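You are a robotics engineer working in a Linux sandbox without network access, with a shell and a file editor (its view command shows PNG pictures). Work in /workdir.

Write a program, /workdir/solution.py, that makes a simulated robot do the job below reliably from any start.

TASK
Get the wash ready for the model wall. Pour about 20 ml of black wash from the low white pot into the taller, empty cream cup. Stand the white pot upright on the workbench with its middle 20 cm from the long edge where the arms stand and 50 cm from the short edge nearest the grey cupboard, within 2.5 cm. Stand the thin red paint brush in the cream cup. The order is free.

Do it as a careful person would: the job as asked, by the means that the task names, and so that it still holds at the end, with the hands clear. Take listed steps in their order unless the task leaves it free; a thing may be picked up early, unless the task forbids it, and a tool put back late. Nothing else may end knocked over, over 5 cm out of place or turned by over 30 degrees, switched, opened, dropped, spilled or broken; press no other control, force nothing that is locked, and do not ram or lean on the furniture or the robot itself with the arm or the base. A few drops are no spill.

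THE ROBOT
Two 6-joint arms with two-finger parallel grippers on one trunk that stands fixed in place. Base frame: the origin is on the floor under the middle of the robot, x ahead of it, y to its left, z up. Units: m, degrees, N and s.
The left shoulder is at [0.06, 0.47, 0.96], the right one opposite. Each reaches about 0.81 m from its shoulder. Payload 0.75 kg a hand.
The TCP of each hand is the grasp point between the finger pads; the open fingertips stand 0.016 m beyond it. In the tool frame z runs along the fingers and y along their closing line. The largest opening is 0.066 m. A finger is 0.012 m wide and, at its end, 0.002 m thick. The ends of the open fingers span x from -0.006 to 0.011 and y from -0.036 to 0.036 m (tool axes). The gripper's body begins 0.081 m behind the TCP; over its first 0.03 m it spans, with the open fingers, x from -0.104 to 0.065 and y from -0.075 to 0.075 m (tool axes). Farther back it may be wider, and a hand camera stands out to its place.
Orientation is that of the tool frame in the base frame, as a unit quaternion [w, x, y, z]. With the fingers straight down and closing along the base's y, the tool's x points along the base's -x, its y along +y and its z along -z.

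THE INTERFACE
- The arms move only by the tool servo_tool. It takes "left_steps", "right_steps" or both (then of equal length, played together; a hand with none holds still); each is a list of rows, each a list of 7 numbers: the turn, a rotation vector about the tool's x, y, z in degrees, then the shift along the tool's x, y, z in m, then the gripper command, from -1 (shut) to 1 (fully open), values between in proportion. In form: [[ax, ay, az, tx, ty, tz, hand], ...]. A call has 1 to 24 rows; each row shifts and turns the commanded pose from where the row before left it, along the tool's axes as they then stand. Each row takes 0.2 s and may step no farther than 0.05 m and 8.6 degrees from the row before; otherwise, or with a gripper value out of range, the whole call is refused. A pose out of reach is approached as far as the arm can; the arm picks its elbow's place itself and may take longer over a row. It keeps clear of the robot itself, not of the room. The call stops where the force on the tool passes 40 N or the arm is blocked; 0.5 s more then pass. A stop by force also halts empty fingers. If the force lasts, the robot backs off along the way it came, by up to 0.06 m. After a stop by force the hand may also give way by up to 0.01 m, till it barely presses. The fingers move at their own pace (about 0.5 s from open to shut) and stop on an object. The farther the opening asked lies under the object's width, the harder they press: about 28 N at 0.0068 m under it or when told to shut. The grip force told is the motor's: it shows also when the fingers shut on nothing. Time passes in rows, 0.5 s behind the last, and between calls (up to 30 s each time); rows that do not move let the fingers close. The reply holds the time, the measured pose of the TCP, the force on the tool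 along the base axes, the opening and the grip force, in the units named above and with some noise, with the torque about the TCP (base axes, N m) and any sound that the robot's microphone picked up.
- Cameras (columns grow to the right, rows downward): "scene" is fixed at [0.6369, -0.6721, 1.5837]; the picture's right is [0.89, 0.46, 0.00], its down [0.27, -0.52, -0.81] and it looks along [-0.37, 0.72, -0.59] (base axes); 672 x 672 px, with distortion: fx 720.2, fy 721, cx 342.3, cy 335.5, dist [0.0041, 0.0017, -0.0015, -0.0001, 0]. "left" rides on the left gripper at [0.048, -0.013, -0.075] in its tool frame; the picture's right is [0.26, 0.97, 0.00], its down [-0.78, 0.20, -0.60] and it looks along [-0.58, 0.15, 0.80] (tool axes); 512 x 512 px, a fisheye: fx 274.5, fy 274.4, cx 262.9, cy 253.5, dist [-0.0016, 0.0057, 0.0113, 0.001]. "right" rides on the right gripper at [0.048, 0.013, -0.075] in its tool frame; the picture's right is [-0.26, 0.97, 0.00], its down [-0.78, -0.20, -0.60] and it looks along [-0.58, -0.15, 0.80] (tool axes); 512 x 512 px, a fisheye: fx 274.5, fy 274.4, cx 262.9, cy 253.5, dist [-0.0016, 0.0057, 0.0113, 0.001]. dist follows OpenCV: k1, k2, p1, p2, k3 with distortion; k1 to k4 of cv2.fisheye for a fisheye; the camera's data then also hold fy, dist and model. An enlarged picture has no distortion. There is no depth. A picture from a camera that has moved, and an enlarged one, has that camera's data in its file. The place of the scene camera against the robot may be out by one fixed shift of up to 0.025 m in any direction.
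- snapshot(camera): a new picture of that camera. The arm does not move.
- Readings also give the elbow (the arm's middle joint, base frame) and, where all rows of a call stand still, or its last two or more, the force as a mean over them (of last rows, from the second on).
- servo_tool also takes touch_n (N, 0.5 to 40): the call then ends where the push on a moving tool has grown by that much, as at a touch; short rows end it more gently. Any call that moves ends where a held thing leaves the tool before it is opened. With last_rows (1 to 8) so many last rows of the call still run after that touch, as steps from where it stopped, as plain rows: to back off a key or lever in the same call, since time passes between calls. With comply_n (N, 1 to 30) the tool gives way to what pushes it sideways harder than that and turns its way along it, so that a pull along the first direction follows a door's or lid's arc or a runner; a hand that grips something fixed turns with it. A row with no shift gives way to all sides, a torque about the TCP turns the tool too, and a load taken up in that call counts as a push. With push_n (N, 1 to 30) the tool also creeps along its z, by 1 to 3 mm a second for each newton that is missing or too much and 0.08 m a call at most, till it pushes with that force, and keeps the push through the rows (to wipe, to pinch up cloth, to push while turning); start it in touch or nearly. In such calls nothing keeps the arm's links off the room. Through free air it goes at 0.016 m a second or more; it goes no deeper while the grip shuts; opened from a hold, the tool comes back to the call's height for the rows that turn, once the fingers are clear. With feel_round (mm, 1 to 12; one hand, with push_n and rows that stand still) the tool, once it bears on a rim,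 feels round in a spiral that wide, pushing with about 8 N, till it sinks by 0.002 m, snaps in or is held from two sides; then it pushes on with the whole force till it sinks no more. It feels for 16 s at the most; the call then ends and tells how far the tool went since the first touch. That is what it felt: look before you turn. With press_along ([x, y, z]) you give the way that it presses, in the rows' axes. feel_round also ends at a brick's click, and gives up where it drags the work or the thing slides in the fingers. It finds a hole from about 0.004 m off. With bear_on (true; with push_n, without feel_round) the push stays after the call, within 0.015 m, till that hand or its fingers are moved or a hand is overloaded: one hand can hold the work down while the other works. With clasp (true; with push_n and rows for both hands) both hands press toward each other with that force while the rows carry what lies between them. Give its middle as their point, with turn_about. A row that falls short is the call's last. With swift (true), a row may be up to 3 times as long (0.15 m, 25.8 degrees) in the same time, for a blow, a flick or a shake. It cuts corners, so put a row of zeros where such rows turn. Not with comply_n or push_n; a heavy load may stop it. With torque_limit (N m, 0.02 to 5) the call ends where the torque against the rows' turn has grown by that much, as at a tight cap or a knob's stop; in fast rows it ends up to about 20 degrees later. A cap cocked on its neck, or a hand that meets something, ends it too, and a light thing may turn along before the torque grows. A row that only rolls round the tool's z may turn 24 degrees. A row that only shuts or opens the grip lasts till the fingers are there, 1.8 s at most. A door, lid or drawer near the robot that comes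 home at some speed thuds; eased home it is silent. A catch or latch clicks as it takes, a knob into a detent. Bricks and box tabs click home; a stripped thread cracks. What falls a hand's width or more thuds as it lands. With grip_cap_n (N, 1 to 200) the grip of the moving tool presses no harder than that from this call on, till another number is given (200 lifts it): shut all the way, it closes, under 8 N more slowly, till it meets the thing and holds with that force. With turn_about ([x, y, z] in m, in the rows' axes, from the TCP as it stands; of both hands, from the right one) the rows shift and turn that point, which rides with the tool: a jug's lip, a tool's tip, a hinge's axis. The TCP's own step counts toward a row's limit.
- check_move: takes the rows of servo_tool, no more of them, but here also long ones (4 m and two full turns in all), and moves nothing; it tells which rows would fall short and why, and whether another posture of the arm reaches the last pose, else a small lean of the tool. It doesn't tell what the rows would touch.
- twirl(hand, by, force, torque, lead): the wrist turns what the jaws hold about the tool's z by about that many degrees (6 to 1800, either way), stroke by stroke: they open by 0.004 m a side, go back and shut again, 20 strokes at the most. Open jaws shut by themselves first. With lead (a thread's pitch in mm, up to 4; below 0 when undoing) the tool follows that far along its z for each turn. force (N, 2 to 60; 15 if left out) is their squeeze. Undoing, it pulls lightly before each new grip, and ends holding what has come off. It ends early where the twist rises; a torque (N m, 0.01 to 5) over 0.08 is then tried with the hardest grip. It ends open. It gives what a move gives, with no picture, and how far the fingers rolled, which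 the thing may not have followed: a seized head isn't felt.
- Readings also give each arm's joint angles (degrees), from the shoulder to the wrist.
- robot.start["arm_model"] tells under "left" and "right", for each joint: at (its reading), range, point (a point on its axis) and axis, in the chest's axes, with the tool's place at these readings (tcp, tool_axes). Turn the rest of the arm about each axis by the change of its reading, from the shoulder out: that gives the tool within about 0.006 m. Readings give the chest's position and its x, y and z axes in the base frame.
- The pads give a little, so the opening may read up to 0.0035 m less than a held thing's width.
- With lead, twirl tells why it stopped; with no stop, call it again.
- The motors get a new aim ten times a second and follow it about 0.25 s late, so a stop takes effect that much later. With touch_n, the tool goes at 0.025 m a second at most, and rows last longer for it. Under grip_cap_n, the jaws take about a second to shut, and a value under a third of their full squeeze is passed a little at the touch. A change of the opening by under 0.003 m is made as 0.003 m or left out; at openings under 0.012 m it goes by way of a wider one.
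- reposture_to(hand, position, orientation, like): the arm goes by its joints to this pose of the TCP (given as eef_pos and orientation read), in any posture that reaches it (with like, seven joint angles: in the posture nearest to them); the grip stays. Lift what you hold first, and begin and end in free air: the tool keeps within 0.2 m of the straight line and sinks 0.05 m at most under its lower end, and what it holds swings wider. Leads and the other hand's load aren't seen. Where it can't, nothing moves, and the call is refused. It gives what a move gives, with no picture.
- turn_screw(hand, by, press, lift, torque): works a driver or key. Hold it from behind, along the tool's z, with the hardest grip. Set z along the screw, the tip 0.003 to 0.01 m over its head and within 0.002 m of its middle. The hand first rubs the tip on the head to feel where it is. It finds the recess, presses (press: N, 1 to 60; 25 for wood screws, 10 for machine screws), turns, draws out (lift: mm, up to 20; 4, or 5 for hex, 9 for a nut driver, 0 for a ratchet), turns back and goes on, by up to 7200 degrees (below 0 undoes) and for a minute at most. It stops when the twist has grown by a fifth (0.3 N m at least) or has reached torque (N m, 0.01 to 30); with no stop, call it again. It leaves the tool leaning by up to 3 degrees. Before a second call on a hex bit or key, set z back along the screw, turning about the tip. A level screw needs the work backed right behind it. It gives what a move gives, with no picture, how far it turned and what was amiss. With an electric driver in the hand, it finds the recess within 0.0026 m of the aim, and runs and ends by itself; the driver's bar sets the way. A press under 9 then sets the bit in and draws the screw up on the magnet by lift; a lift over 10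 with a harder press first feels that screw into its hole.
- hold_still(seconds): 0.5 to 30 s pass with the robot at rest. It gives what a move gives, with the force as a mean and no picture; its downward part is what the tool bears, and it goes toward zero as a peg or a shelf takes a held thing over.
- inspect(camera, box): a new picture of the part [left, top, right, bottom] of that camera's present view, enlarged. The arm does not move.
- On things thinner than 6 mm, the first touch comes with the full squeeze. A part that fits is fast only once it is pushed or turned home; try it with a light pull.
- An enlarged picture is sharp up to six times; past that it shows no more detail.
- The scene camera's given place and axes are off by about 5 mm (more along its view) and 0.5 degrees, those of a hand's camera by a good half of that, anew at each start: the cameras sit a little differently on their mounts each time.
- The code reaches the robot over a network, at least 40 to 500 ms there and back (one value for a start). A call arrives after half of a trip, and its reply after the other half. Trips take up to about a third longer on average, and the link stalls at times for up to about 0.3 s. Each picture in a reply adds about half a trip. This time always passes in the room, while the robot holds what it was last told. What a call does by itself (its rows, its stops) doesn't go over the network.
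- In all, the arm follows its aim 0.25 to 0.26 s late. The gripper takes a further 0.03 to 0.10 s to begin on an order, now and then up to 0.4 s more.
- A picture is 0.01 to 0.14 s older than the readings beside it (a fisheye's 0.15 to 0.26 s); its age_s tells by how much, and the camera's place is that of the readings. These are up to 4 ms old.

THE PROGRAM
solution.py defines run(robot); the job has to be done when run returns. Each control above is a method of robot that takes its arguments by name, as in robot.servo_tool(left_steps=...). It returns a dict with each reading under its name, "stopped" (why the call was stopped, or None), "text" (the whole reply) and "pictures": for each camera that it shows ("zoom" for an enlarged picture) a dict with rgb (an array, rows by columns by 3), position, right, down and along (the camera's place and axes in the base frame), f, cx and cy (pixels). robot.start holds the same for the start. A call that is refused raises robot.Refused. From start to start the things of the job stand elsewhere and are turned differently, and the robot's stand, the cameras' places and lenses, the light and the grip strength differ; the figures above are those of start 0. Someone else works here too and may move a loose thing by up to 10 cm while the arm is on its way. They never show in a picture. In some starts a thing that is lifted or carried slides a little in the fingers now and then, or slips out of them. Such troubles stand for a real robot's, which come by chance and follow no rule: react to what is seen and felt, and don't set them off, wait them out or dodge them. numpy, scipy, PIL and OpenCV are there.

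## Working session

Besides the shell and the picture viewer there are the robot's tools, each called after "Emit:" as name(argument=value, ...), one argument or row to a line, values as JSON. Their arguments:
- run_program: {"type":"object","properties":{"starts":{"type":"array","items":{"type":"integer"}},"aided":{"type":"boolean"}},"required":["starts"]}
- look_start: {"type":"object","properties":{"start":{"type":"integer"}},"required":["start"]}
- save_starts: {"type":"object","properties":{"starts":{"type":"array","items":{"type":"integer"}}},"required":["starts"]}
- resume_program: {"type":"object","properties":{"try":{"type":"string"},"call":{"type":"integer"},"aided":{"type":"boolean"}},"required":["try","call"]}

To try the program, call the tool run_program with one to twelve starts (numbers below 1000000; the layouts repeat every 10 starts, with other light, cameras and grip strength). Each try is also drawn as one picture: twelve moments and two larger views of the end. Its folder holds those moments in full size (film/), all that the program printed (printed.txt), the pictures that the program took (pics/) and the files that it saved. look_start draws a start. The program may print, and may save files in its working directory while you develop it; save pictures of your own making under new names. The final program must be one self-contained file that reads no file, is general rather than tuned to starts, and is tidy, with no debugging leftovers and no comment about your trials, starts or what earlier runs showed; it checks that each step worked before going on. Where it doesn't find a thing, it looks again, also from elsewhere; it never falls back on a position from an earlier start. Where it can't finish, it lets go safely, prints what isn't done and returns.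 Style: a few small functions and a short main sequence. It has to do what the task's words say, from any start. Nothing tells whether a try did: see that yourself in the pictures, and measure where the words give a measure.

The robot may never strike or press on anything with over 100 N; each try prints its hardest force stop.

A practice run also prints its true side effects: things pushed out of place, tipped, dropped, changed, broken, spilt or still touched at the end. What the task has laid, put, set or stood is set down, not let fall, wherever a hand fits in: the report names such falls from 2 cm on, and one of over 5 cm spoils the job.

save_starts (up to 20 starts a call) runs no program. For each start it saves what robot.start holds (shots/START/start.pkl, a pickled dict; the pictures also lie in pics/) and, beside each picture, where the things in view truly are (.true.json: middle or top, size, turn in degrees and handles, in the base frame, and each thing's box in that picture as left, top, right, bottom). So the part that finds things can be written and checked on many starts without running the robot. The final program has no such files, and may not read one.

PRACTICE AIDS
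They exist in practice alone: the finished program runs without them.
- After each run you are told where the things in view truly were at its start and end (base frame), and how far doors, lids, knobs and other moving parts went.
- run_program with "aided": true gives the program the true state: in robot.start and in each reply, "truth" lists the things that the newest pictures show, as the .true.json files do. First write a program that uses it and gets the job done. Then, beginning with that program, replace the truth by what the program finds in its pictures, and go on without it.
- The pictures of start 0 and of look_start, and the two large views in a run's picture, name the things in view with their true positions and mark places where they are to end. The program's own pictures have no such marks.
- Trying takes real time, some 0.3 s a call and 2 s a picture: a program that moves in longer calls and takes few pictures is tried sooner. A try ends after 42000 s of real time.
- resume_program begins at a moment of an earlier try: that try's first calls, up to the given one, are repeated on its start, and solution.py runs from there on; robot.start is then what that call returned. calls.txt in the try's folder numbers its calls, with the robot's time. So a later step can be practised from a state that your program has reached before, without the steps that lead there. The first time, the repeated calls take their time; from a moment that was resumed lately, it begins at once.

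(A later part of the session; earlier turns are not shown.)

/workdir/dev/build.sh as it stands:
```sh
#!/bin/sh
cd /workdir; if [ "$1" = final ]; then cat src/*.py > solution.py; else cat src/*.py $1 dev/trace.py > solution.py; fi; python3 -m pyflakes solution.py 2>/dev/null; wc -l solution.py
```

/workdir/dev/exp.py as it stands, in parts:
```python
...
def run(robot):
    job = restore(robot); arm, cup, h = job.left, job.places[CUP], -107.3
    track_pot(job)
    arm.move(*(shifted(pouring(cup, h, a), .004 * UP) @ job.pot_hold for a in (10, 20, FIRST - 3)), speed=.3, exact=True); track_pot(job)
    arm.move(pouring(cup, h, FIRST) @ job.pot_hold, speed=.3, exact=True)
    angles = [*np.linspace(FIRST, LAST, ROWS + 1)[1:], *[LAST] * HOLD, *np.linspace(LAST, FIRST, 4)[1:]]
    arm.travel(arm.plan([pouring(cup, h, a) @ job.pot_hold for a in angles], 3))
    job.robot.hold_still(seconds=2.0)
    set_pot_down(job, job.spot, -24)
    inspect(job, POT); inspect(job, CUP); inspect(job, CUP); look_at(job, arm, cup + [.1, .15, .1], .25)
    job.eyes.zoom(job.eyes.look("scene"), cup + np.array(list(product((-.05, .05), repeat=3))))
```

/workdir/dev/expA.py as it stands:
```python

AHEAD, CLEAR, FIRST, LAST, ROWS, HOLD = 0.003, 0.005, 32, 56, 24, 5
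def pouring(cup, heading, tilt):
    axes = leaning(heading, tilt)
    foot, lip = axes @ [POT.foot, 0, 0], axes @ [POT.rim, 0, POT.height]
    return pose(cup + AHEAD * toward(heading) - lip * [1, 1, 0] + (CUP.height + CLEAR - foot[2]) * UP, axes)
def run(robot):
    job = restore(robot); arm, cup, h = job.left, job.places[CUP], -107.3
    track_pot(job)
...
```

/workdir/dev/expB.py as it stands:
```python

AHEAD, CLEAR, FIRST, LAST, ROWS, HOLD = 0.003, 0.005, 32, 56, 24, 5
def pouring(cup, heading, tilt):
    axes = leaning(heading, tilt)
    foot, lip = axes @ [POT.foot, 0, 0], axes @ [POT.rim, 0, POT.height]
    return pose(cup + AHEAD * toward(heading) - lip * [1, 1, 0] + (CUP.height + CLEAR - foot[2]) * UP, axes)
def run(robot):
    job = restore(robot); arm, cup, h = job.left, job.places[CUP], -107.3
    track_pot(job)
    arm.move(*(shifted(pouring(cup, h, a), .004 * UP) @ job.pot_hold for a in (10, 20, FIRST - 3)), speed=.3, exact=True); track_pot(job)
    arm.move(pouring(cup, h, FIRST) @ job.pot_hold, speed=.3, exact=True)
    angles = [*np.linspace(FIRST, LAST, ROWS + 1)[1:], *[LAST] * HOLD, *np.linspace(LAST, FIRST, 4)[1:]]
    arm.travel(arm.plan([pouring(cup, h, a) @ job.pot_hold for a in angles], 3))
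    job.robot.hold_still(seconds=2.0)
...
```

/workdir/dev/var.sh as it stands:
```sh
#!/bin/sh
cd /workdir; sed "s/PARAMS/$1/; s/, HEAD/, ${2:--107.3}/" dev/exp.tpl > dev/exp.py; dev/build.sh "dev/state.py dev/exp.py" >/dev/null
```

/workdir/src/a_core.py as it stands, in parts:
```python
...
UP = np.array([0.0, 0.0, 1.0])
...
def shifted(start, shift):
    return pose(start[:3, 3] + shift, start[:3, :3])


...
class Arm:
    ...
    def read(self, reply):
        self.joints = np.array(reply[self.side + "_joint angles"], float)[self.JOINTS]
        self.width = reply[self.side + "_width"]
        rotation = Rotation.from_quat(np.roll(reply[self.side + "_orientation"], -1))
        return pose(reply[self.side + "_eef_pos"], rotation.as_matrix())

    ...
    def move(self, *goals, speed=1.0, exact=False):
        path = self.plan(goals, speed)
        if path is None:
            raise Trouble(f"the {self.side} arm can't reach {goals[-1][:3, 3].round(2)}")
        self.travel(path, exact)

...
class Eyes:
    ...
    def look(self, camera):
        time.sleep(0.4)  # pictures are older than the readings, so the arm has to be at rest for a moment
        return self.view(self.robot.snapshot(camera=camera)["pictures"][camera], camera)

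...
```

View /workdir/dev/v.png

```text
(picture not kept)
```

```bash
cd /workdir && python3 - <<'E'
s=open('dev/exp.tpl').read()
a=s.index("    set_pot_down")
dump='''    far = cup + [.13, 0, -.02]
    arm.move(pouring(cup + .03 * UP, h, 20) @ job.pot_hold, pouring(far, h, 20) @ job.pot_hold, speed=.4)
    arm.move(*(shifted(pouring(far, h, a), .02 * UP) @ job.pot_hold for a in (40, 60, 80, 100)), speed=.3)
    job.robot.hold_still(seconds=5.0); job.eyes.look("left")
'''
open('dev/expB.py','w').write((s[:a]+dump).replace('PARAMS','0.003, 0.005, 32, 56, 24, 5').replace(', HEAD',', -107.3'))
b=s.index("    arm.move(*(shifted")
open('dev/expA.py','w').write((s[:b]+dump).replace('PARAMS','0.003, 0.005, 32, 56, 24, 5').replace(', HEAD',', -107.3'))
E
dev/build.sh "dev/state.py dev/expA.py"
```

```text
1049 solution.py
```

Emit:
resume_program(
  try="012_start31",
  call=73,
  aided=true,
)

```text
start 31: the program crashed; ended at 198 s after 2 calls; force stops 0; side effects: wash pot is still touched; picture: runs/017_start31/film.png
truly, at the start (base frame, m): wash pot middle [0.632, 0.251, 0.883], turned -136.0 degrees; mixing cup middle [0.411, 0.202, 0.89], turned 54.0 degrees; workbench top [0.75, -0.09, 0.86], turned 90.0 degrees; red paint brush middle [0.359, -0.132, 0.867], turned 91.0 degrees; lid middle [0.408, 0.408, 0.953], turned 77.0 degrees; lid middle [0.4, 0.35, 0.953], turned 65.0 degrees; lid middle [0.4, 0.466, 0.953], turned 89.0 degrees; lid middle [0.408, 0.524, 0.953], turned 101.0 degrees; white paint bottle middle [0.408, 0.408, 0.909], turned 77.0 degrees; black paint bottle middle [0.4, 0.35, 0.909], turned 65.0 degrees; grey paint bottle middle [0.4, 0.466, 0.909], turned 89.0 degrees; lid middle [0.4, 0.582, 0.953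], turned 113.0 degrees; umber paint bottle middle [0.408, 0.524, 0.909], turned 101.0 degrees; small model wall middle [0.52, 0.38, 0.889], turned -84.0 degrees; model wall middle [0.456, -0.05, 0.895], turned 137.0 degrees; ochre paint bottle middle [0.4, 0.582, 0.909], turned 113.0 degrees
truly, at the end (base frame, m): wash pot middle [0.55, 0.237, 0.935], turned 120.0 degrees; mixing cup middle [0.411, 0.202, 0.89], turned 54.0 degrees; workbench top [0.75, -0.09, 0.86], turned 90.0 degrees; red paint brush middle [0.359, -0.132, 0.867], turned 91.0 degrees; small model wall middle [0.52, 0.38, 0.889], turned -84.0 degrees; rinse tin middle [0.578, 0.065, 0.901], turned 90.0 degrees; lid middle [0.4, 0.35, 0.953], turned 65.0 degrees; black paint bottle middle [0.4, 0.35, 0.909], turned 65.0 degrees; sanding block middle [0.66, 0.38, 0.875], turned 172.0 degrees; long palette middle [0.443, 0.084, 0.864], turned 90.0 degrees; lid middle [0.408, 0.408, 0.953], turned 77.0 degrees; white paint bottle middle [0.408, 0.408, 0.909], turned 77.0 degrees; square palette middle [0.498, 0.012, 0.864], turned 90.0 degrees; awl middle [0.736, 0.011, 0.871], turned -99.0 degrees; lid middle [0.4, 0.466, 0.953], turned 89.0 degrees; grey paint bottle middle [0.4, 0.466, 0.909], turned 89.0 degrees
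Traceback (most recent call last):
  File "solution.py", line 1020, in run
    _run(rec)
    ~~~~^^^^^
  File "solution.py", line 979, in run
    arm.move(*(shifted(pouring(far, h, a), .02 * UP) @ job.pot_hold for a in (40, 60, 80, 100)), speed=.3)
    ~~~~~~~~^^^^^^^^^^^^^^^^^^^^^^^^^^^^^^^^^^^^^^^^^^^^^^^^^^^^^^^^^^^^^^^^^^^^^^^^^^^^^^^^^^^^^^^^^^^^^^
  File "solution.py", line 204, in move
    raise Trouble(f"the {self.side} arm can't reach {goals[-1][:3, 3].round(2)}")
<run_path>.Trouble: the left arm can't reach [0.54 0.2  0.94]
```

```bash
cd /workdir && dev/build.sh "dev/state.py dev/expB.py"
```

```text
1054 solution.py
```

Emit:
resume_program(
  try="012_start31",
  call=73,
  aided=true,
)

```text
start 31: the program crashed; ended at 216 s after 9 calls; force stops 0; side effects: wash pot is still touched; picture: runs/018_start31/film.png
truly, at the start (base frame, m): wash pot middle [0.632, 0.251, 0.883], turned -136.0 degrees; mixing cup middle [0.411, 0.202, 0.89], turned 54.0 degrees; workbench top [0.75, -0.09, 0.86], turned 90.0 degrees; red paint brush middle [0.359, -0.132, 0.867], turned 91.0 degrees; lid middle [0.408, 0.408, 0.953], turned 77.0 degrees; lid middle [0.4, 0.35, 0.953], turned 65.0 degrees; lid middle [0.4, 0.466, 0.953], turned 89.0 degrees; lid middle [0.408, 0.524, 0.953], turned 101.0 degrees; white paint bottle middle [0.408, 0.408, 0.909], turned 77.0 degrees; black paint bottle middle [0.4, 0.35, 0.909], turned 65.0 degrees; grey paint bottle middle [0.4, 0.466, 0.909], turned 89.0 degrees; lid middle [0.4, 0.582, 0.953], turned 113.0 degrees; umber paint bottle middle [0.408, 0.524, 0.909], turned 101.0 degrees; small model wall middle [0.52, 0.38, 0.889], turned -84.0 degrees; model wall middle [0.456, -0.05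, 0.895], turned 137.0 degrees; ochre paint bottle middle [0.4, 0.582, 0.909], turned 113.0 degrees
truly, at the end (base frame, m): wash pot middle [0.551, 0.238, 0.936], turned 123.0 degrees; mixing cup middle [0.411, 0.201, 0.89], turned 54.0 degrees; workbench top [0.75, -0.09, 0.86], turned 90.0 degrees; red paint brush middle [0.359, -0.132, 0.867], turned 91.0 degrees; small model wall middle [0.52, 0.38, 0.889], turned -84.0 degrees; rinse tin middle [0.578, 0.065, 0.901], turned 90.0 degrees; lid middle [0.4, 0.35, 0.953], turned 65.0 degrees; black paint bottle middle [0.4, 0.35, 0.909], turned 65.0 degrees; sanding block middle [0.66, 0.38, 0.875], turned 172.0 degrees; long palette middle [0.443, 0.084, 0.864], turned 90.0 degrees; lid middle [0.408, 0.408, 0.953], turned 77.0 degrees; white paint bottle middle [0.408, 0.408, 0.909], turned 77.0 degrees; square palette middle [0.498, 0.012, 0.864], turned 90.0 degrees; lid middle [0.4, 0.466, 0.953], turned 89.0 degrees; awl middle [0.736, 0.011, 0.871], turned -99.0 degrees; grey paint bottle middle [0.4, 0.466, 0.909], turned 89.0 degrees
Traceback (most recent call last):
  File "solution.py", line 1025, in run
    _run(rec)
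    ~~~~^^^^^
  File "solution.py", line 984, in run
    arm.move(*(shifted(pouring(far, h, a), .02 * UP) @ job.pot_hold for a in (40, 60, 80, 100)), speed=.3)
    ~~~~~~~~^^^^^^^^^^^^^^^^^^^^^^^^^^^^^^^^^^^^^^^^^^^^^^^^^^^^^^^^^^^^^^^^^^^^^^^^^^^^^^^^^^^^^^^^^^^^^^
  File "solution.py", line 204, in move
    raise Trouble(f"the {self.side} arm can't reach {goals[-1][:3, 3].round(2)}")
<run_path>.Trouble: the left arm can't reach [0.54 0.21 0.94]
```

```bash
cd /workdir && ls && cat src/a_core.py
```

```text
dev
pics
runs
shots
solution.py
src
start0
"""Pour 20 ml of wash into the cream cup, stand the white pot on its spot, stand the red brush in the cup."""
import time
from collections import namedtuple
from itertools import chain, product

import cv2
import numpy as np
from scipy.linalg import block_diag
from scipy.ndimage import gaussian_filter1d
from scipy.optimize import brentq, least_squares
from scipy.signal import fftconvolve
from scipy.spatial import cKDTree
from scipy.spatial.transform import Rotation

BENCH_Z = 0.86
UP = np.array([0.0, 0.0, 1.0])


class Trouble(Exception):
    """A step did not work."""


# ---------------------------------------------------------------- geometry

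def unit(v):
    return v / np.linalg.norm(v, axis=-1, keepdims=True)


def turn(vector):
    return cv2.Rodrigues(np.array(vector, float))[0]


def pose(position, rotation=np.eye(3)):
    return np.block([[rotation, np.reshape(position, (3, 1))], [np.zeros(3), 1.0]])


def gap(start, end):
    """Shift and turn, in base axes, that lead from one pose to another."""
    return np.r_[end[:3, 3] - start[:3, 3], Rotation.from_matrix(end[:3, :3] @ start[:3, :3].T).as_rotvec()]


def nudged(start, step):
    """A pose shifted by step[:3] and turned by step[3:], in base axes."""
    return pose(start[:3, 3] + step[:3], turn(step[3:]) @ start[:3, :3])


def shifted(start, shift):
    return pose(start[:3, 3] + shift, start[:3, :3])


def placed(frame, points):
    return np.asarray(points) @ frame[:3, :3].T + frame[:3, 3]


def leaning(heading, tilt):
    """Axes whose z leans from upright by `tilt` toward `heading` (degrees)."""
    return Rotation.from_euler("ZY", [heading, tilt], degrees=True).as_matrix()


def pointing(heading, pitch=0.0):
    """Tool axes with the fingers raised from straight down by `pitch` toward `heading`."""
    return leaning(heading, 180.0 - pitch)


def heading_of(vector):
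    return np.degrees(np.arctan2(vector[1], vector[0]))


def toward(heading):
    return leaning(heading, 0.0)[:, 0]


def plane_grid(middle, reach, step, z):
    """Points of a level square, rows along x and columns along y."""
    ticks = np.arange(-reach, reach, step)
    return np.stack(np.meshgrid(middle[0] + ticks, middle[1] + ticks, [z], indexing="ij"), -1)[:, :, 0]


# ---------------------------------------------------------------- arms

class Arm:
    """Moves one arm along checked joint paths, allowing for joint friction and for its reading errors."""

    JOINTS = [0, 1, 3, 4, 5, 6]
    # Degrees by which the command has to lead each joint when it runs down, and when it runs up.
    LEAD = np.array([[-0.35, -1.7, -1.1, -0.3, -0.45, -0.3], [0.35, 0.0, 0.45, 0.3, 0.35, 0.3]])
    # Likely sizes of the reading errors: turn and shift by joint, shift of the arm, shift and turn of the camera.
    DOUBT = np.r_[1.0, 1.0, 1.0, 3.0, 3.0, 3.0, 0.5, 0.5, 0.5, 1.3, 1.3, 0.1, [0.003] * 3, [0.0035] * 3, [0.005] * 3]

    def __init__(self, robot, side):
        self.robot, self.side = robot, side
        model = robot.start["arm_model"][side]
        self.rest, self.limits, points, axes = (
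            np.array(model[key], float)[self.JOINTS] for key in ("at", "range", "point", "axis"))
        chest = pose(robot.start["chest position"], np.transpose(robot.start["chest axes"]))
        self.points, self.axes = placed(chest, points), unit(axes) @ chest[:3, :3].T
        self.rest_pose = chest @ pose(model["tcp"], Rotation.from_matrix(np.transpose(model["tool_axes"])).as_matrix())
        self.shoulder = self.points[1]
        self.errors = np.zeros(len(self.DOUBT))
        self.lead, self.running = self.LEAD.copy(), np.zeros(6)
        self.jaws = 1.0
        self.command = self.read(robot.start)

    def read(self, reply):
        self.joints = np.array(reply[self.side + "_joint angles"], float)[self.JOINTS]
        self.width = reply[self.side + "_width"]
        rotation = Rotation.from_quat(np.roll(reply[self.side + "_orientation"], -1))
        return pose(reply[self.side + "_eef_pos"], rotation.as_matrix())

    def chain(self, joints):
        """The tool's pose as the motors tell it, and its change for a degree of each joint."""
        rotation, origin, points, axes = np.eye(3), np.zeros(3), [], []
        for point, axis, angle in zip(self.points, self.axes, np.radians(joints - self.rest)):
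            points.append(rotation @ point + origin)
            axes.append(rotation @ axis)
            rotation = rotation @ turn(axis * angle)
            origin = points[-1] - rotation @ point
        tool = pose(origin, rotation) @ self.rest_pose
        return tool, np.radians(np.c_[np.cross(axes, tool[:3, 3] - points), axes].T)

    def true_chain(self, joints):
        tool, rates = self.chain(joints)
        error = np.r_[rates[:3] @ self.errors[6:12] + self.errors[12:15], rates[3:] @ self.errors[:6]]
        return nudged(tool, error), rates

    @property
    def tool(self):
        return self.true_chain(self.joints)[0]

    def camera_rates(self, position):
        """How each reading error shifts and turns the hand's camera in the present posture."""
        tool, rates = self.chain(self.joints)
        swing = np.cross(rates[3:].T, position - tool[:3, 3]).T
        return np.block([[swing, rates[:3], np.eye(3), tool[:3, :3], np.zeros((3, 3))],
                         [rates[3:], np.zeros((3, 12)), tool[:3, :3]]])

    def solve(self, goal, joints):
        """Joint angles near the given ones for a pose; None if out of reach or close to a singular posture."""
        low, high = self.limits.T + [[3.0], [-3.0]]
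        low[2], low[4] = 13.0, 12.0
        for _ in range(30):
            tool, rates = self.true_chain(joints)
            step = np.linalg.lstsq(rates, gap(tool, goal), rcond=None)[0]
            if np.abs(step).max() < 0.02:
                return joints
            joints = np.clip(joints + step / max(1.0, np.abs(step).max() / 25), low, high)
        return None

    def plan(self, goals, speed=1.0, joints=None):
        """Joint angles, row by row, along straight lines through the goals; None if the arm can't follow."""
        path = [self.joints if joints is None else joints]
        for goal in goals:
            start = self.true_chain(path[-1])[0]
            way = gap(start, goal)
            rows = int(max(np.linalg.norm(way[:3]) / 0.03, np.linalg.norm(way[3:]) / 0.1) / speed) + 1
            for row in range(1, rows + 1):
                path.append(self.solve(nudged(start, way * row / rows), path[-1]))
                if path[-1] is None or np.abs(path[-1] - path[-2]).max() > 30:
                    return None
        return path[1:]

    def follow(self, path, **options):
        """Run a joint path; False if the robot stopped it."""
        rows, before = [], self.joints
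        for joints in path:
            self.running = np.clip(self.running + (joints - before) / 0.1, -1, 1)
            lead = self.lead[0] + (self.lead[1] - self.lead[0]) * (self.running + 1) / 2
            way = gap(self.command, self.chain(joints + lead)[0])
            parts = int(max(np.linalg.norm(way[:3]) / 0.048, np.linalg.norm(way[3:]) / 0.145)) + 1
            for _ in range(parts):
                shift, twist = way.reshape(2, 3) @ self.command[:3, :3] / parts
                rows.append([*np.degrees(twist).tolist(), *shift.tolist(), self.jaws])
                self.command = nudged(self.command, way / parts)
            before = joints
        return all(self.send(rows[first:first + 24], **options) for first in range(0, len(rows), 24))

    def send(self, rows, **options):
        reply = self.robot.servo_tool(**{self.side + "_steps": rows}, **options)
        reached = self.read(reply)
        if reply["stopped"]:
            way = unit(self.command[:3, :3] @ rows[-1][3:6] + 1e-12)
            on_line = shifted(self.command, way * (way @ gap(self.command, reached)[:3]))
            self.command, self.running = on_line if "touch_n" in options else reached, np.zeros(6)
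        return not reply["stopped"]

    def travel(self, path, exact=False):
        """Run a joint path through free air and see that the arm got there."""
        for _ in range(4 if exact else 1):
            if not self.follow(path):
                raise Trouble(f"the {self.side} arm was stopped on its way")
            miss = gap(self.tool, self.true_chain(path[-1])[0])
            if np.linalg.norm(miss[:3]) > 0.025 or np.linalg.norm(miss[3:]) > 0.1:
                self.command = self.chain(self.joints)[0]
                raise Trouble(f"the {self.side} arm fell short of its aim")
            gain = np.array([self.running == -1, self.running == 1]) * (0.8 if len(path) == 1 else 0.3)
            self.lead = np.clip(self.lead + gain * (path[-1] - self.joints), self.LEAD - 1.5, self.LEAD + 1.5)
            if np.linalg.norm(miss[:3]) < 0.002 and np.linalg.norm(miss[3:]) < 0.009:
                break
            path = path[-1:]

    def move(self, *goals, speed=1.0, exact=False):
        path = self.plan(goals, speed)
        if path is None:
            raise Trouble(f"the {self.side} arm can't reach {goals[-1][:3, 3].round(2)}")
        self.travel(path, exact)

    def posture(self, goal):
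        """Joint angles for a pose, whatever the present ones are."""
        reach = heading_of(goal[:3, 3] - self.shoulder) * self.axes[0, 2]
        found = (self.solve(goal, np.array([reach, 20, 70, 0, 80, roll], float)) for roll in (0, 120, -120))
        return next((joints for joints in found if joints is not None), None)

    def swing(self, goal):
        """Go by the joints to a pose high over the bench."""
        end = self.posture(goal)
        if end is None:
            raise Trouble(f"the {self.side} arm can't reach {goal[:3, 3].round(2)}")
        rows = int((np.abs(end - self.joints) / [4, 4, 4, 7, 7, 7]).max()) + 2
        self.travel(list(np.linspace(self.joints, end, rows)[1:]))

    def reaches(self, goals):
        first = self.posture(goals[0])
        return first is not None and self.plan(goals[1:], 2.0, first) is not None

    def touch_down(self, depth):
        """Sink by at most `depth`; True if the tool or what it holds met something."""
        path = self.plan([shifted(self.tool, -depth * UP)], 0.06)
        return path is not None and not self.follow(path, touch_n=4.0)

    def rise(self, z):
        """Go straight up to this height, drawing in as far as the arm's reach demands."""
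        lift, inward = max(z - self.tool[2, 3], 0.0), -toward(heading_of(self.tool[:3, 3] - self.shoulder))
        paths = (self.plan([shifted(self.tool, lift * (UP + slant * inward))], 0.5) for slant in (0, 0.3, 0.6, 1.0))
        path = next((path for path in paths if path), None)
        if path is None:
            raise Trouble(f"the {self.side} arm can't rise")
        self.travel(path)

    def set_jaws(self, opening):
        self.jaws = float(np.clip(opening / 0.033 - 1, -1, 1))
        self.send([[0.0] * 6 + [self.jaws]] * 4)


# ---------------------------------------------------------------- cameras

class View:
    """A picture with its camera; `rates` tells how the reading errors displace that camera."""

    def __init__(self, data, camera, rates, errors):
        self.rgb, self.camera, self.rates = data["rgb"], camera, rates
        self.focal, self.centre = np.array([data["f"], data.get("fy", data["f"])]), np.array([data["cx"], data["cy"]])
        self.dist, self.fisheye = data.get("dist", np.zeros(5)), data.get("model") == "fisheye"
        self.told = pose(data["position"], np.transpose([data["right"], data["down"], data["along"]]))
        self.correct(rates @ errors)

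    def correct(self, error):
        self.error, self.pose = error, nudged(self.told, error)
        self.position = self.pose[:3, 3]

    def project(self, points):
        x, y, z = np.moveaxis((points - self.position) @ self.pose[:3, :3], -1, 0)
        k = self.dist
        if self.fisheye:
            radius = np.hypot(x, y) + 1e-12
            angle = np.arctan2(radius, z)
            scale = angle * np.polyval([*k[::-1], 1], angle ** 2) / radius
            return np.stack([x * scale, y * scale], -1) * self.focal + self.centre
        x, y = np.clip([x, y] / np.maximum(z, 1e-6), -5, 5)
        r2 = x * x + y * y
        scale = np.polyval([k[4], k[1], k[0], 1], np.minimum(r2, 1.5)) + 2 * k[2] * y + 2 * k[3] * x
        return np.stack([x * scale + k[3] * r2, y * scale + k[2] * r2], -1) * self.focal + self.centre

    def sees(self, points):
        pixels = self.project(points)
        inside = ((pixels > 3) & (pixels < len(self.rgb) - 4)).all(-1)
        return inside & (np.linalg.norm((pixels - self.centre) / self.focal, axis=-1) < (1.1 if self.fisheye else 4))

    def colours(self, points):
        """The picture's colours at a grid of points in the room."""
        pixels = self.project(points).astype(np.float32)
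        return cv2.remap(self.rgb, pixels, None, cv2.INTER_CUBIC, borderMode=cv2.BORDER_REPLICATE).astype(np.float32)


class Eyes:
    """Takes pictures, and learns the errors of arms and cameras by matching the bench top's marks between them."""

    MARK_Z = BENCH_Z + 0.001
    DOUBT = np.r_[Arm.DOUBT, Arm.DOUBT, [0.015] * 3, [0.006] * 3]

    def __init__(self, robot, left, right):
        self.robot, self.arms = robot, {"left": left, "right": right}
        self.errors = np.zeros(len(self.DOUBT))
        self.views, self.marks, self.links = [], [], []

    def view(self, data, camera):
        blocks = [arm.camera_rates(data["position"]) * (side == camera) for side, arm in self.arms.items()]
        return View(data, camera, np.hstack([*blocks, np.eye(6) * (camera == "scene")]), self.errors)

    def look(self, camera):
        time.sleep(0.4)  # pictures are older than the readings, so the arm has to be at rest for a moment
        return self.view(self.robot.snapshot(camera=camera)["pictures"][camera], camera)

    def zoom(self, view, points):
        """An enlarged new picture of these points, from a camera that has not moved since `view`."""
        pixels = view.project(points)
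        middle, half = (pixels.max(0) + pixels.min(0)) / 2, np.ptp(pixels, axis=0).max() * 0.6 + 6
        box = np.clip([*(middle - half), *(middle + half)], 0, len(view.rgb) - 1).astype(int).tolist()
        return self.view(self.robot.inspect(camera=view.camera, box=box)["pictures"]["zoom"], view.camera)

    def learn(self, view):
        self.views.append(view)
        self.marks.append(self.find_marks(view))
        for other in range(len(self.views) - 1):
            self.link(other, len(self.views) - 1)
        self.adjust()
        return view

    def find_marks(self, view):
        """Rays (camera axes) and descriptors of the marks in the picture laid flat on the bench."""
        middle, reach = ((0.55, 0.0), 0.55) if view.camera == "scene" else (view.position + 0.12 * view.pose[:3, 2], 0.3)
        grid = plane_grid(middle, reach, 0.001, self.MARK_Z)
        shade = np.log(view.colours(grid).mean(-1) + 8)
        flat = np.clip(128 + 220 * (shade - cv2.GaussianBlur(shade, (0, 0), 12)), 0, 255).astype(np.uint8)
        spots, descriptors = cv2.SIFT_create(5000).detectAndCompute(flat, view.sees(grid).astype(np.uint8))
        points = grid[0, 0] + 0.001 * np.reshape([(spot.pt[1], spot.pt[0], 0) for spot in spots], (-1, 3))
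        return (points - view.position) @ view.pose[:3, :3], descriptors

    def hits(self, index, rays):
        """Where rays meet the bench top, and how that moves with the camera's shift and turn."""
        view = self.views[index]
        rays = rays @ view.pose[:3, :3].T
        rays = rays * (self.MARK_Z - view.position[2]) / rays[:, 2:]
        slide = np.eye(3)[:2] - (rays[:, :2] / rays[:, 2:])[:, :, None] * UP
        return (view.position + rays)[:, :2], np.concatenate([slide, np.cross(rays[:, None], slide)], -1)

    def link(self, i, j):
        (rays_i, looks_i), (rays_j, looks_j) = self.marks[i], self.marks[j]
        apart = np.linalg.norm(self.views[i].position - self.views[j].position)
        if min(len(rays_i), len(rays_j)) < 20 or not (0.06 < apart < 0.35 or self.views[i].camera == "scene"):
            return
        pairs = np.array([(best.trainIdx, best.queryIdx) for best, other in cv2.BFMatcher().knnMatch(looks_j, looks_i, 2)
                          if best.distance < 0.8 * other.distance], int).reshape(-1, 2)
        rays_i, rays_j = rays_i[pairs[:, 0]], rays_j[pairs[:, 1]]
        at_i, at_j = self.hits(i, rays_i)[0], self.hits(j, rays_j)[0]
        leeway = 0.025 if self.views[i].camera == self.views[j].camera else 0.09
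        near = np.flatnonzero(np.linalg.norm(at_i - at_j, axis=1) < leeway)
        if len(near) >= 15:
            near = near[cv2.findHomography(at_i[near], at_j[near], cv2.RANSAC, 0.0015)[1].ravel() > 0]
        if len(near) >= 15:
            near = near[::len(near) // 50 + 1]
            self.links.append((i, j, rays_i[near], rays_j[near]))

    def adjust(self):
        """Shift and turn all cameras, within their likely errors, till the matched marks coincide."""
        rates = np.vstack([view.rates for view in self.views])
        play = np.kron([0.05 if view.camera == "scene" else 1.0 for view in self.views], [0.0012] * 3 + [0.005] * 3)
        prior = np.linalg.inv(rates * self.DOUBT ** 2 @ rates.T + np.diag(play ** 2))
        for slack in (0.03, 0.01, 0.003, 0.002, 0.002):
            state = np.concatenate([view.error for view in self.views])
            matrix, slope = prior.copy(), prior @ state
            for i, j, rays_i, rays_j in self.links:
                (at_i, rates_i), (at_j, rates_j) = self.hits(i, rays_i), self.hits(j, rays_j)
                miss, both = (at_i - at_j).ravel(), np.concatenate([rates_i, -rates_j], -1).reshape(-1, 12)
                weighted = both.T / (1 + (miss / slack) ** 2) / 0.003 ** 2
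                slots = np.r_[6 * i:6 * i + 6, 6 * j:6 * j + 6]
                matrix[np.ix_(slots, slots)] += weighted @ both
                slope[slots] += weighted @ miss
            state -= np.linalg.solve(matrix, slope)
            for view, error in zip(self.views, state.reshape(-1, 6)):
                view.correct(error)
        self.errors = self.DOUBT ** 2 * (rates.T @ prior @ state)
        self.arms["left"].errors, self.arms["right"].errors = self.errors[:-6].reshape(2, -1)
```

```bash
cd /workdir && cat src/b_see.py
```

```text
# ---------------------------------------------------------------- the bench

def blur(image, sigma, along_rows=0):
    return cv2.GaussianBlur(image, (0, 0), sigma, sigmaY=along_rows)


def shades(view, points):
    return np.log(view.colours(points) + 12)


def bench_edge(views, axis, low, high):
    """Normal and offset of the straight line across a base axis that lies at the same place in most views."""
    grid, ridges = plane_grid((0.55, 0.55), 0.45, 0.0015, BENCH_Z), []
    for view in views:
        smooth = blur(shades(view, grid), *np.roll([4.0, 0.8], axis))
        across, along = np.roll(np.linalg.norm(np.gradient(smooth, axis=(0, 1)), axis=-1), axis, 0)
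        crest = (across > np.roll(across, 1, axis)) & (across > np.roll(across, -1, axis))
        ridges.append(grid[crest & (across > 0.025 + 4 * along) & view.sees(grid)])
    offsets, normals = np.arange(low, high, 0.0015), [toward(90 * axis + yaw) for yaw in np.arange(-6, 6.1, 0.25)]
    votes = np.array([[np.histogram(ridge @ normal, offsets)[0] for ridge in ridges] for normal in normals], float)
    votes = np.sqrt(gaussian_filter1d(votes, 1.0)).sum(1)
    votes -= gaussian_filter1d(votes, 8.0)
    best, place = np.unravel_index(votes.argmax(), votes.shape)
    return normals[best][:2], offsets[place:place + 2].mean()


def find_spot(views):
    """The place for the pot: 20 cm from the edge at the arms, 50 cm from the edge at the cupboard on their left."""
    (ahead, front), (leftward, end) = bench_edge(views, 0, 0.15, 0.5), bench_edge(views, 1, 0.4, 0.95)
    if abs(ahead @ leftward) > 0.04:
        raise Trouble("the bench's edges were not found")
    return np.r_[np.linalg.solve([ahead, leftward], [front + 0.20, end - 0.50]), BENCH_Z]


def find_clutter(views):
    """Points that fill what stands on the bench, up to the height at which the views agree on its texture."""
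    floor, heights, agreement = plane_grid((0.56, 0.16), 0.32, 0.002, BENCH_Z), np.arange(0, 0.125, 0.005), []
    for height in heights:
        textures = []
        for view in views:
            shade = shades(view, floor + height * UP).mean(-1)
            shade = blur(shade, 0.7) - blur(shade, 2.5)
            textures.append(shade / np.sqrt(blur(shade ** 2, 2.5) + 1e-4) * view.sees(floor + height * UP))
        agreement.append(blur(np.sum(textures, 0) ** 2 - np.sum(np.square(textures), 0), 2.5))
    sure = np.max(agreement, 0) > np.maximum(agreement[0], 0) + 12
    tops = heights[cv2.medianBlur((np.argmax(agreement, 0) * sure).astype(np.uint8), 7)]
    return np.vstack([floor[tops >= height][::2] + height * UP for height in heights[4:]])


# ---------------------------------------------------------------- pot and cup

class Vessel:
    """A thin-walled pot that widens upward; its frame sits in the middle of its underside."""

    WALL, FLOOR = 0.002, 0.002

    def __init__(self, name, foot, rim, height):
        self.name, self.foot, self.rim, self.height = name, foot, rim, height
        self.shape = np.vstack([self.ring(0.001), self.ring(height)])

    def radius(self, height):
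        return self.foot + (self.rim - self.foot) * height / self.height

    def ring(self, height, inset=0.0):
        angles = np.radians(np.arange(0, 360, 5))
        return (self.radius(height) - inset) * np.c_[np.cos(angles), np.sin(angles), 0 * angles] + height * UP

    def edges(self, view, frame, reach):
        """Normals of the planes through the camera that graze the edges seen near the expected outline."""
        rays = placed(frame, self.shape) - view.position
        middle = rays.mean(0)
        axes = np.linalg.svd([middle])[2][1:]
        flat = rays @ axes.T * (middle @ middle / (rays @ middle))[:, None]
        hull = cv2.convexHull(flat.astype(np.float32))[:, 0]
        length = np.cumsum(np.linalg.norm(hull - np.roll(hull, 1, 0), axis=1))
        spots = np.transpose([np.interp(np.arange(90) / 90, length / length[-1], side, period=1) for side in hull.T])
        along = unit(np.roll(spots, -1, 0) - np.roll(spots, 1, 0))
        offsets = np.arange(-reach, reach, 0.0002)
        probes = middle + (spots[:, None] + offsets[:, None] * (along[:, None, ::-1] * [1, -1])) @ axes
        change = np.gradient(blur(view.colours(view.position + probes), 1.5, 0.7), axis=1)
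        strength = np.linalg.norm(change, axis=-1) - change.mean(-1)
        found = probes[np.arange(90), (strength * (1 - 0.5 * (offsets / reach) ** 2)).argmax(1)]
        normals = unit(np.cross(found, along @ axes))
        return (normals * -np.sign(normals @ middle)[:, None])[view.sees(view.position + found)]

    def fit(self, views, frame, doubt=(0.01, 0.01, 0.001, 0, 0, 0), reaches=(0.004, 0.003, 0.003)):
        """The frame, within `doubt` of the given one, whose outline fits the views, and the share that fits."""
        step = np.zeros(6)
        for reach in reaches:
            planes = [self.edges(view, nudged(frame, step * doubt), reach) for view in views]

            def misses(trial):
                points = placed(nudged(frame, trial * doubt), self.shape)
                return np.concatenate([((points - view.position) @ normals.T).max(0) / 0.001
                                       for view, normals in zip(views, planes)])

            step = least_squares(lambda trial: np.r_[np.arcsinh(3 * misses(trial)) / 3, trial], step).x
        return nudged(frame, step * doubt), np.sum(np.abs(misses(step)) < 0.7) / (90 * len(views))

    def rim_scores(self, view, grid):
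        """How well the edges round each point of a grid at the rim's height follow the rim's circle."""
        down, right = np.gradient(blur(shades(view, grid).mean(-1), 1.0))
        doubled = (down + 1j * right) ** 2 / (down ** 2 + right ** 2 + 0.0004) * view.sees(grid)
        spokes = np.arange(-40, 41)[:, None] + 1j * np.arange(-40, 41)
        band = np.exp(-(np.abs(spokes) - 1000 * self.rim + 0.5) ** 2 / 2)
        return fftconvolve(doubled, band / band.sum() * np.exp(-2j * np.angle(spokes)), "same").real

    def find(self, views, middle, reach):
        """The vessel's frame, standing within reach of `middle`, and the share of its outline that is seen there."""
        grid = plane_grid(middle, reach + 0.04, 0.001, BENCH_Z + self.height)
        scores = sum(self.rim_scores(view, grid) for view in views)
        peaks = scores == cv2.dilate(scores, np.ones((25, 25)))
        likely = grid[peaks][np.argsort(-scores[peaks])[:4]]
        return max((self.fit(views, pose(rim - self.height * UP)) for rim in likely), key=lambda fit: fit[1])

    def content(self, view, frame):
        """Millilitres in the standing vessel, from the height at which its far wall turns dark."""
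        heights = np.arange(0.0, self.height - 0.004, 0.0001)
        wall = np.array([self.ring(height, self.WALL) for height in heights])
        eye = placed(np.linalg.inv(frame), view.position)
        way_out = wall + (eye - wall) * (self.height - wall[..., 2:]) / (eye[2] - wall[..., 2:])
        seen = np.linalg.norm(way_out[..., :2], axis=-1) < self.rim - self.WALL - 0.001
        light = blur(view.colours(placed(frame, wall)).mean(-1), 0.5, 2.0)
        rise = np.sqrt(np.gradient(light, axis=0).clip(0)) * seen
        edge = 12 + np.argmax((rise.sum(1) / (seen.sum(1) + 4))[12:-12])
        dark = np.mean((light[edge - 12] < 0.7 * light[edge + 12])[seen[edge]]) > 0.5
        return self.volume(heights[edge]) if dark else 0.0

    def volume(self, level, tilt=0.0):
        """Millilitres under a surface that meets the lower side of the tilted wall at `level`."""
        heights = np.linspace(self.FLOOR, level, 200)
        radii = self.radius(heights) - self.WALL
        dry = np.clip((radii[-1] - (level - heights) / np.tan(np.radians(tilt + 1e-6))) / radii, -1, 1)
        return 1e6 * (level - self.FLOOR) * np.mean(radii ** 2 * (np.arccos(dry) - dry * np.sqrt(1 - dry ** 2)))

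    def tilt_for(self, kept):
        """The tilt at which the vessel just keeps so many millilitres."""
        return brentq(lambda tilt: self.volume(self.height, tilt) - max(kept, 0.5), 0.0, 89.0)


POT, CUP = Vessel("white pot", 0.0276, 0.0317, 0.045), Vessel("cream cup", 0.0298, 0.034, 0.060)


# ---------------------------------------------------------------- the brush

Brush = namedtuple("Brush", "tip along")  # `along` points from the bristles to the handle's end
BRUSH_HEAD, BRUSH_Z = 0.057, BENCH_Z + 0.007


def is_red(view, points):
    red, green, blue = np.moveaxis(shades(view, points), -1, 0)
    return (red - np.maximum(green, blue) - 0.7 * np.abs(green - blue) > 0.4) & view.sees(points)


def find_brush(view, grid, handle_side=np.zeros(3)):
    """The brush whose thin red handle lies in the plane of a millimetre grid; None if none is seen."""
    red = cv2.morphologyEx(is_red(view, grid).astype(np.uint8), cv2.MORPH_CLOSE, np.ones((5, 5)))
    _, labels, stats, _ = cv2.connectedComponentsWithStats(red)
    for label in np.argsort(-stats[:, 4])[1:8]:
        points = grid[labels == label]
        for _ in range(3):  # take in the pieces that a finger or a highlight cuts off
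            middle = points.mean(0)
            along = np.linalg.eigh((points - middle).T @ (points - middle))[1][:, 2]
            offsets = grid[red > 0] - middle
            in_line = (np.linalg.norm(np.cross(offsets, along), axis=1) < 0.006) & (np.abs(offsets @ along) < 0.078)
            points = grid[red > 0][in_line | (labels[red > 0] == label)]
        places, breadth = (points - middle) @ along, np.linalg.norm(np.cross(points - middle, along), axis=1)
        if len(points) < 450 or not 0.108 < np.ptp(places) < 0.14 or np.percentile(breadth, 95) > 0.007:
            continue
        ends = middle + np.percentile(places, [0.5, 99.5])[:, None] * along
        beyond = shades(view, ends[:, None] + np.outer([-1, 1], np.linspace(0.035, 0.05, 8))[..., None] * along)
        # The handle is thicker toward the bristles, and these are dark.
        taper = np.mean(places ** 3) / places.std() ** 3
        flipped = int(5 * taper + beyond[1].mean() - beyond[0].mean() + 10 * along @ handle_side < 0)
        along = -along if flipped else along
        return Brush(ends[flipped] - BRUSH_HEAD * along, along)
    return None


def brush_stands(view, cup):
    """Whether the red handle is seen to rise from the cup's floor over its rim."""
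    ways = np.array([leaning(*angles)[:, 2] for angles in product(range(0, 360, 2), range(20, 52, 2))])
    rests = cup + CUP.height * UP + (CUP.rim - 0.007) * unit(ways * [1, 1, 0])
    return is_red(view, rests[:, None] + np.linspace(0.0, 0.08, 40)[:, None] * ways[:, None]).mean(1).max() > 0.75
```

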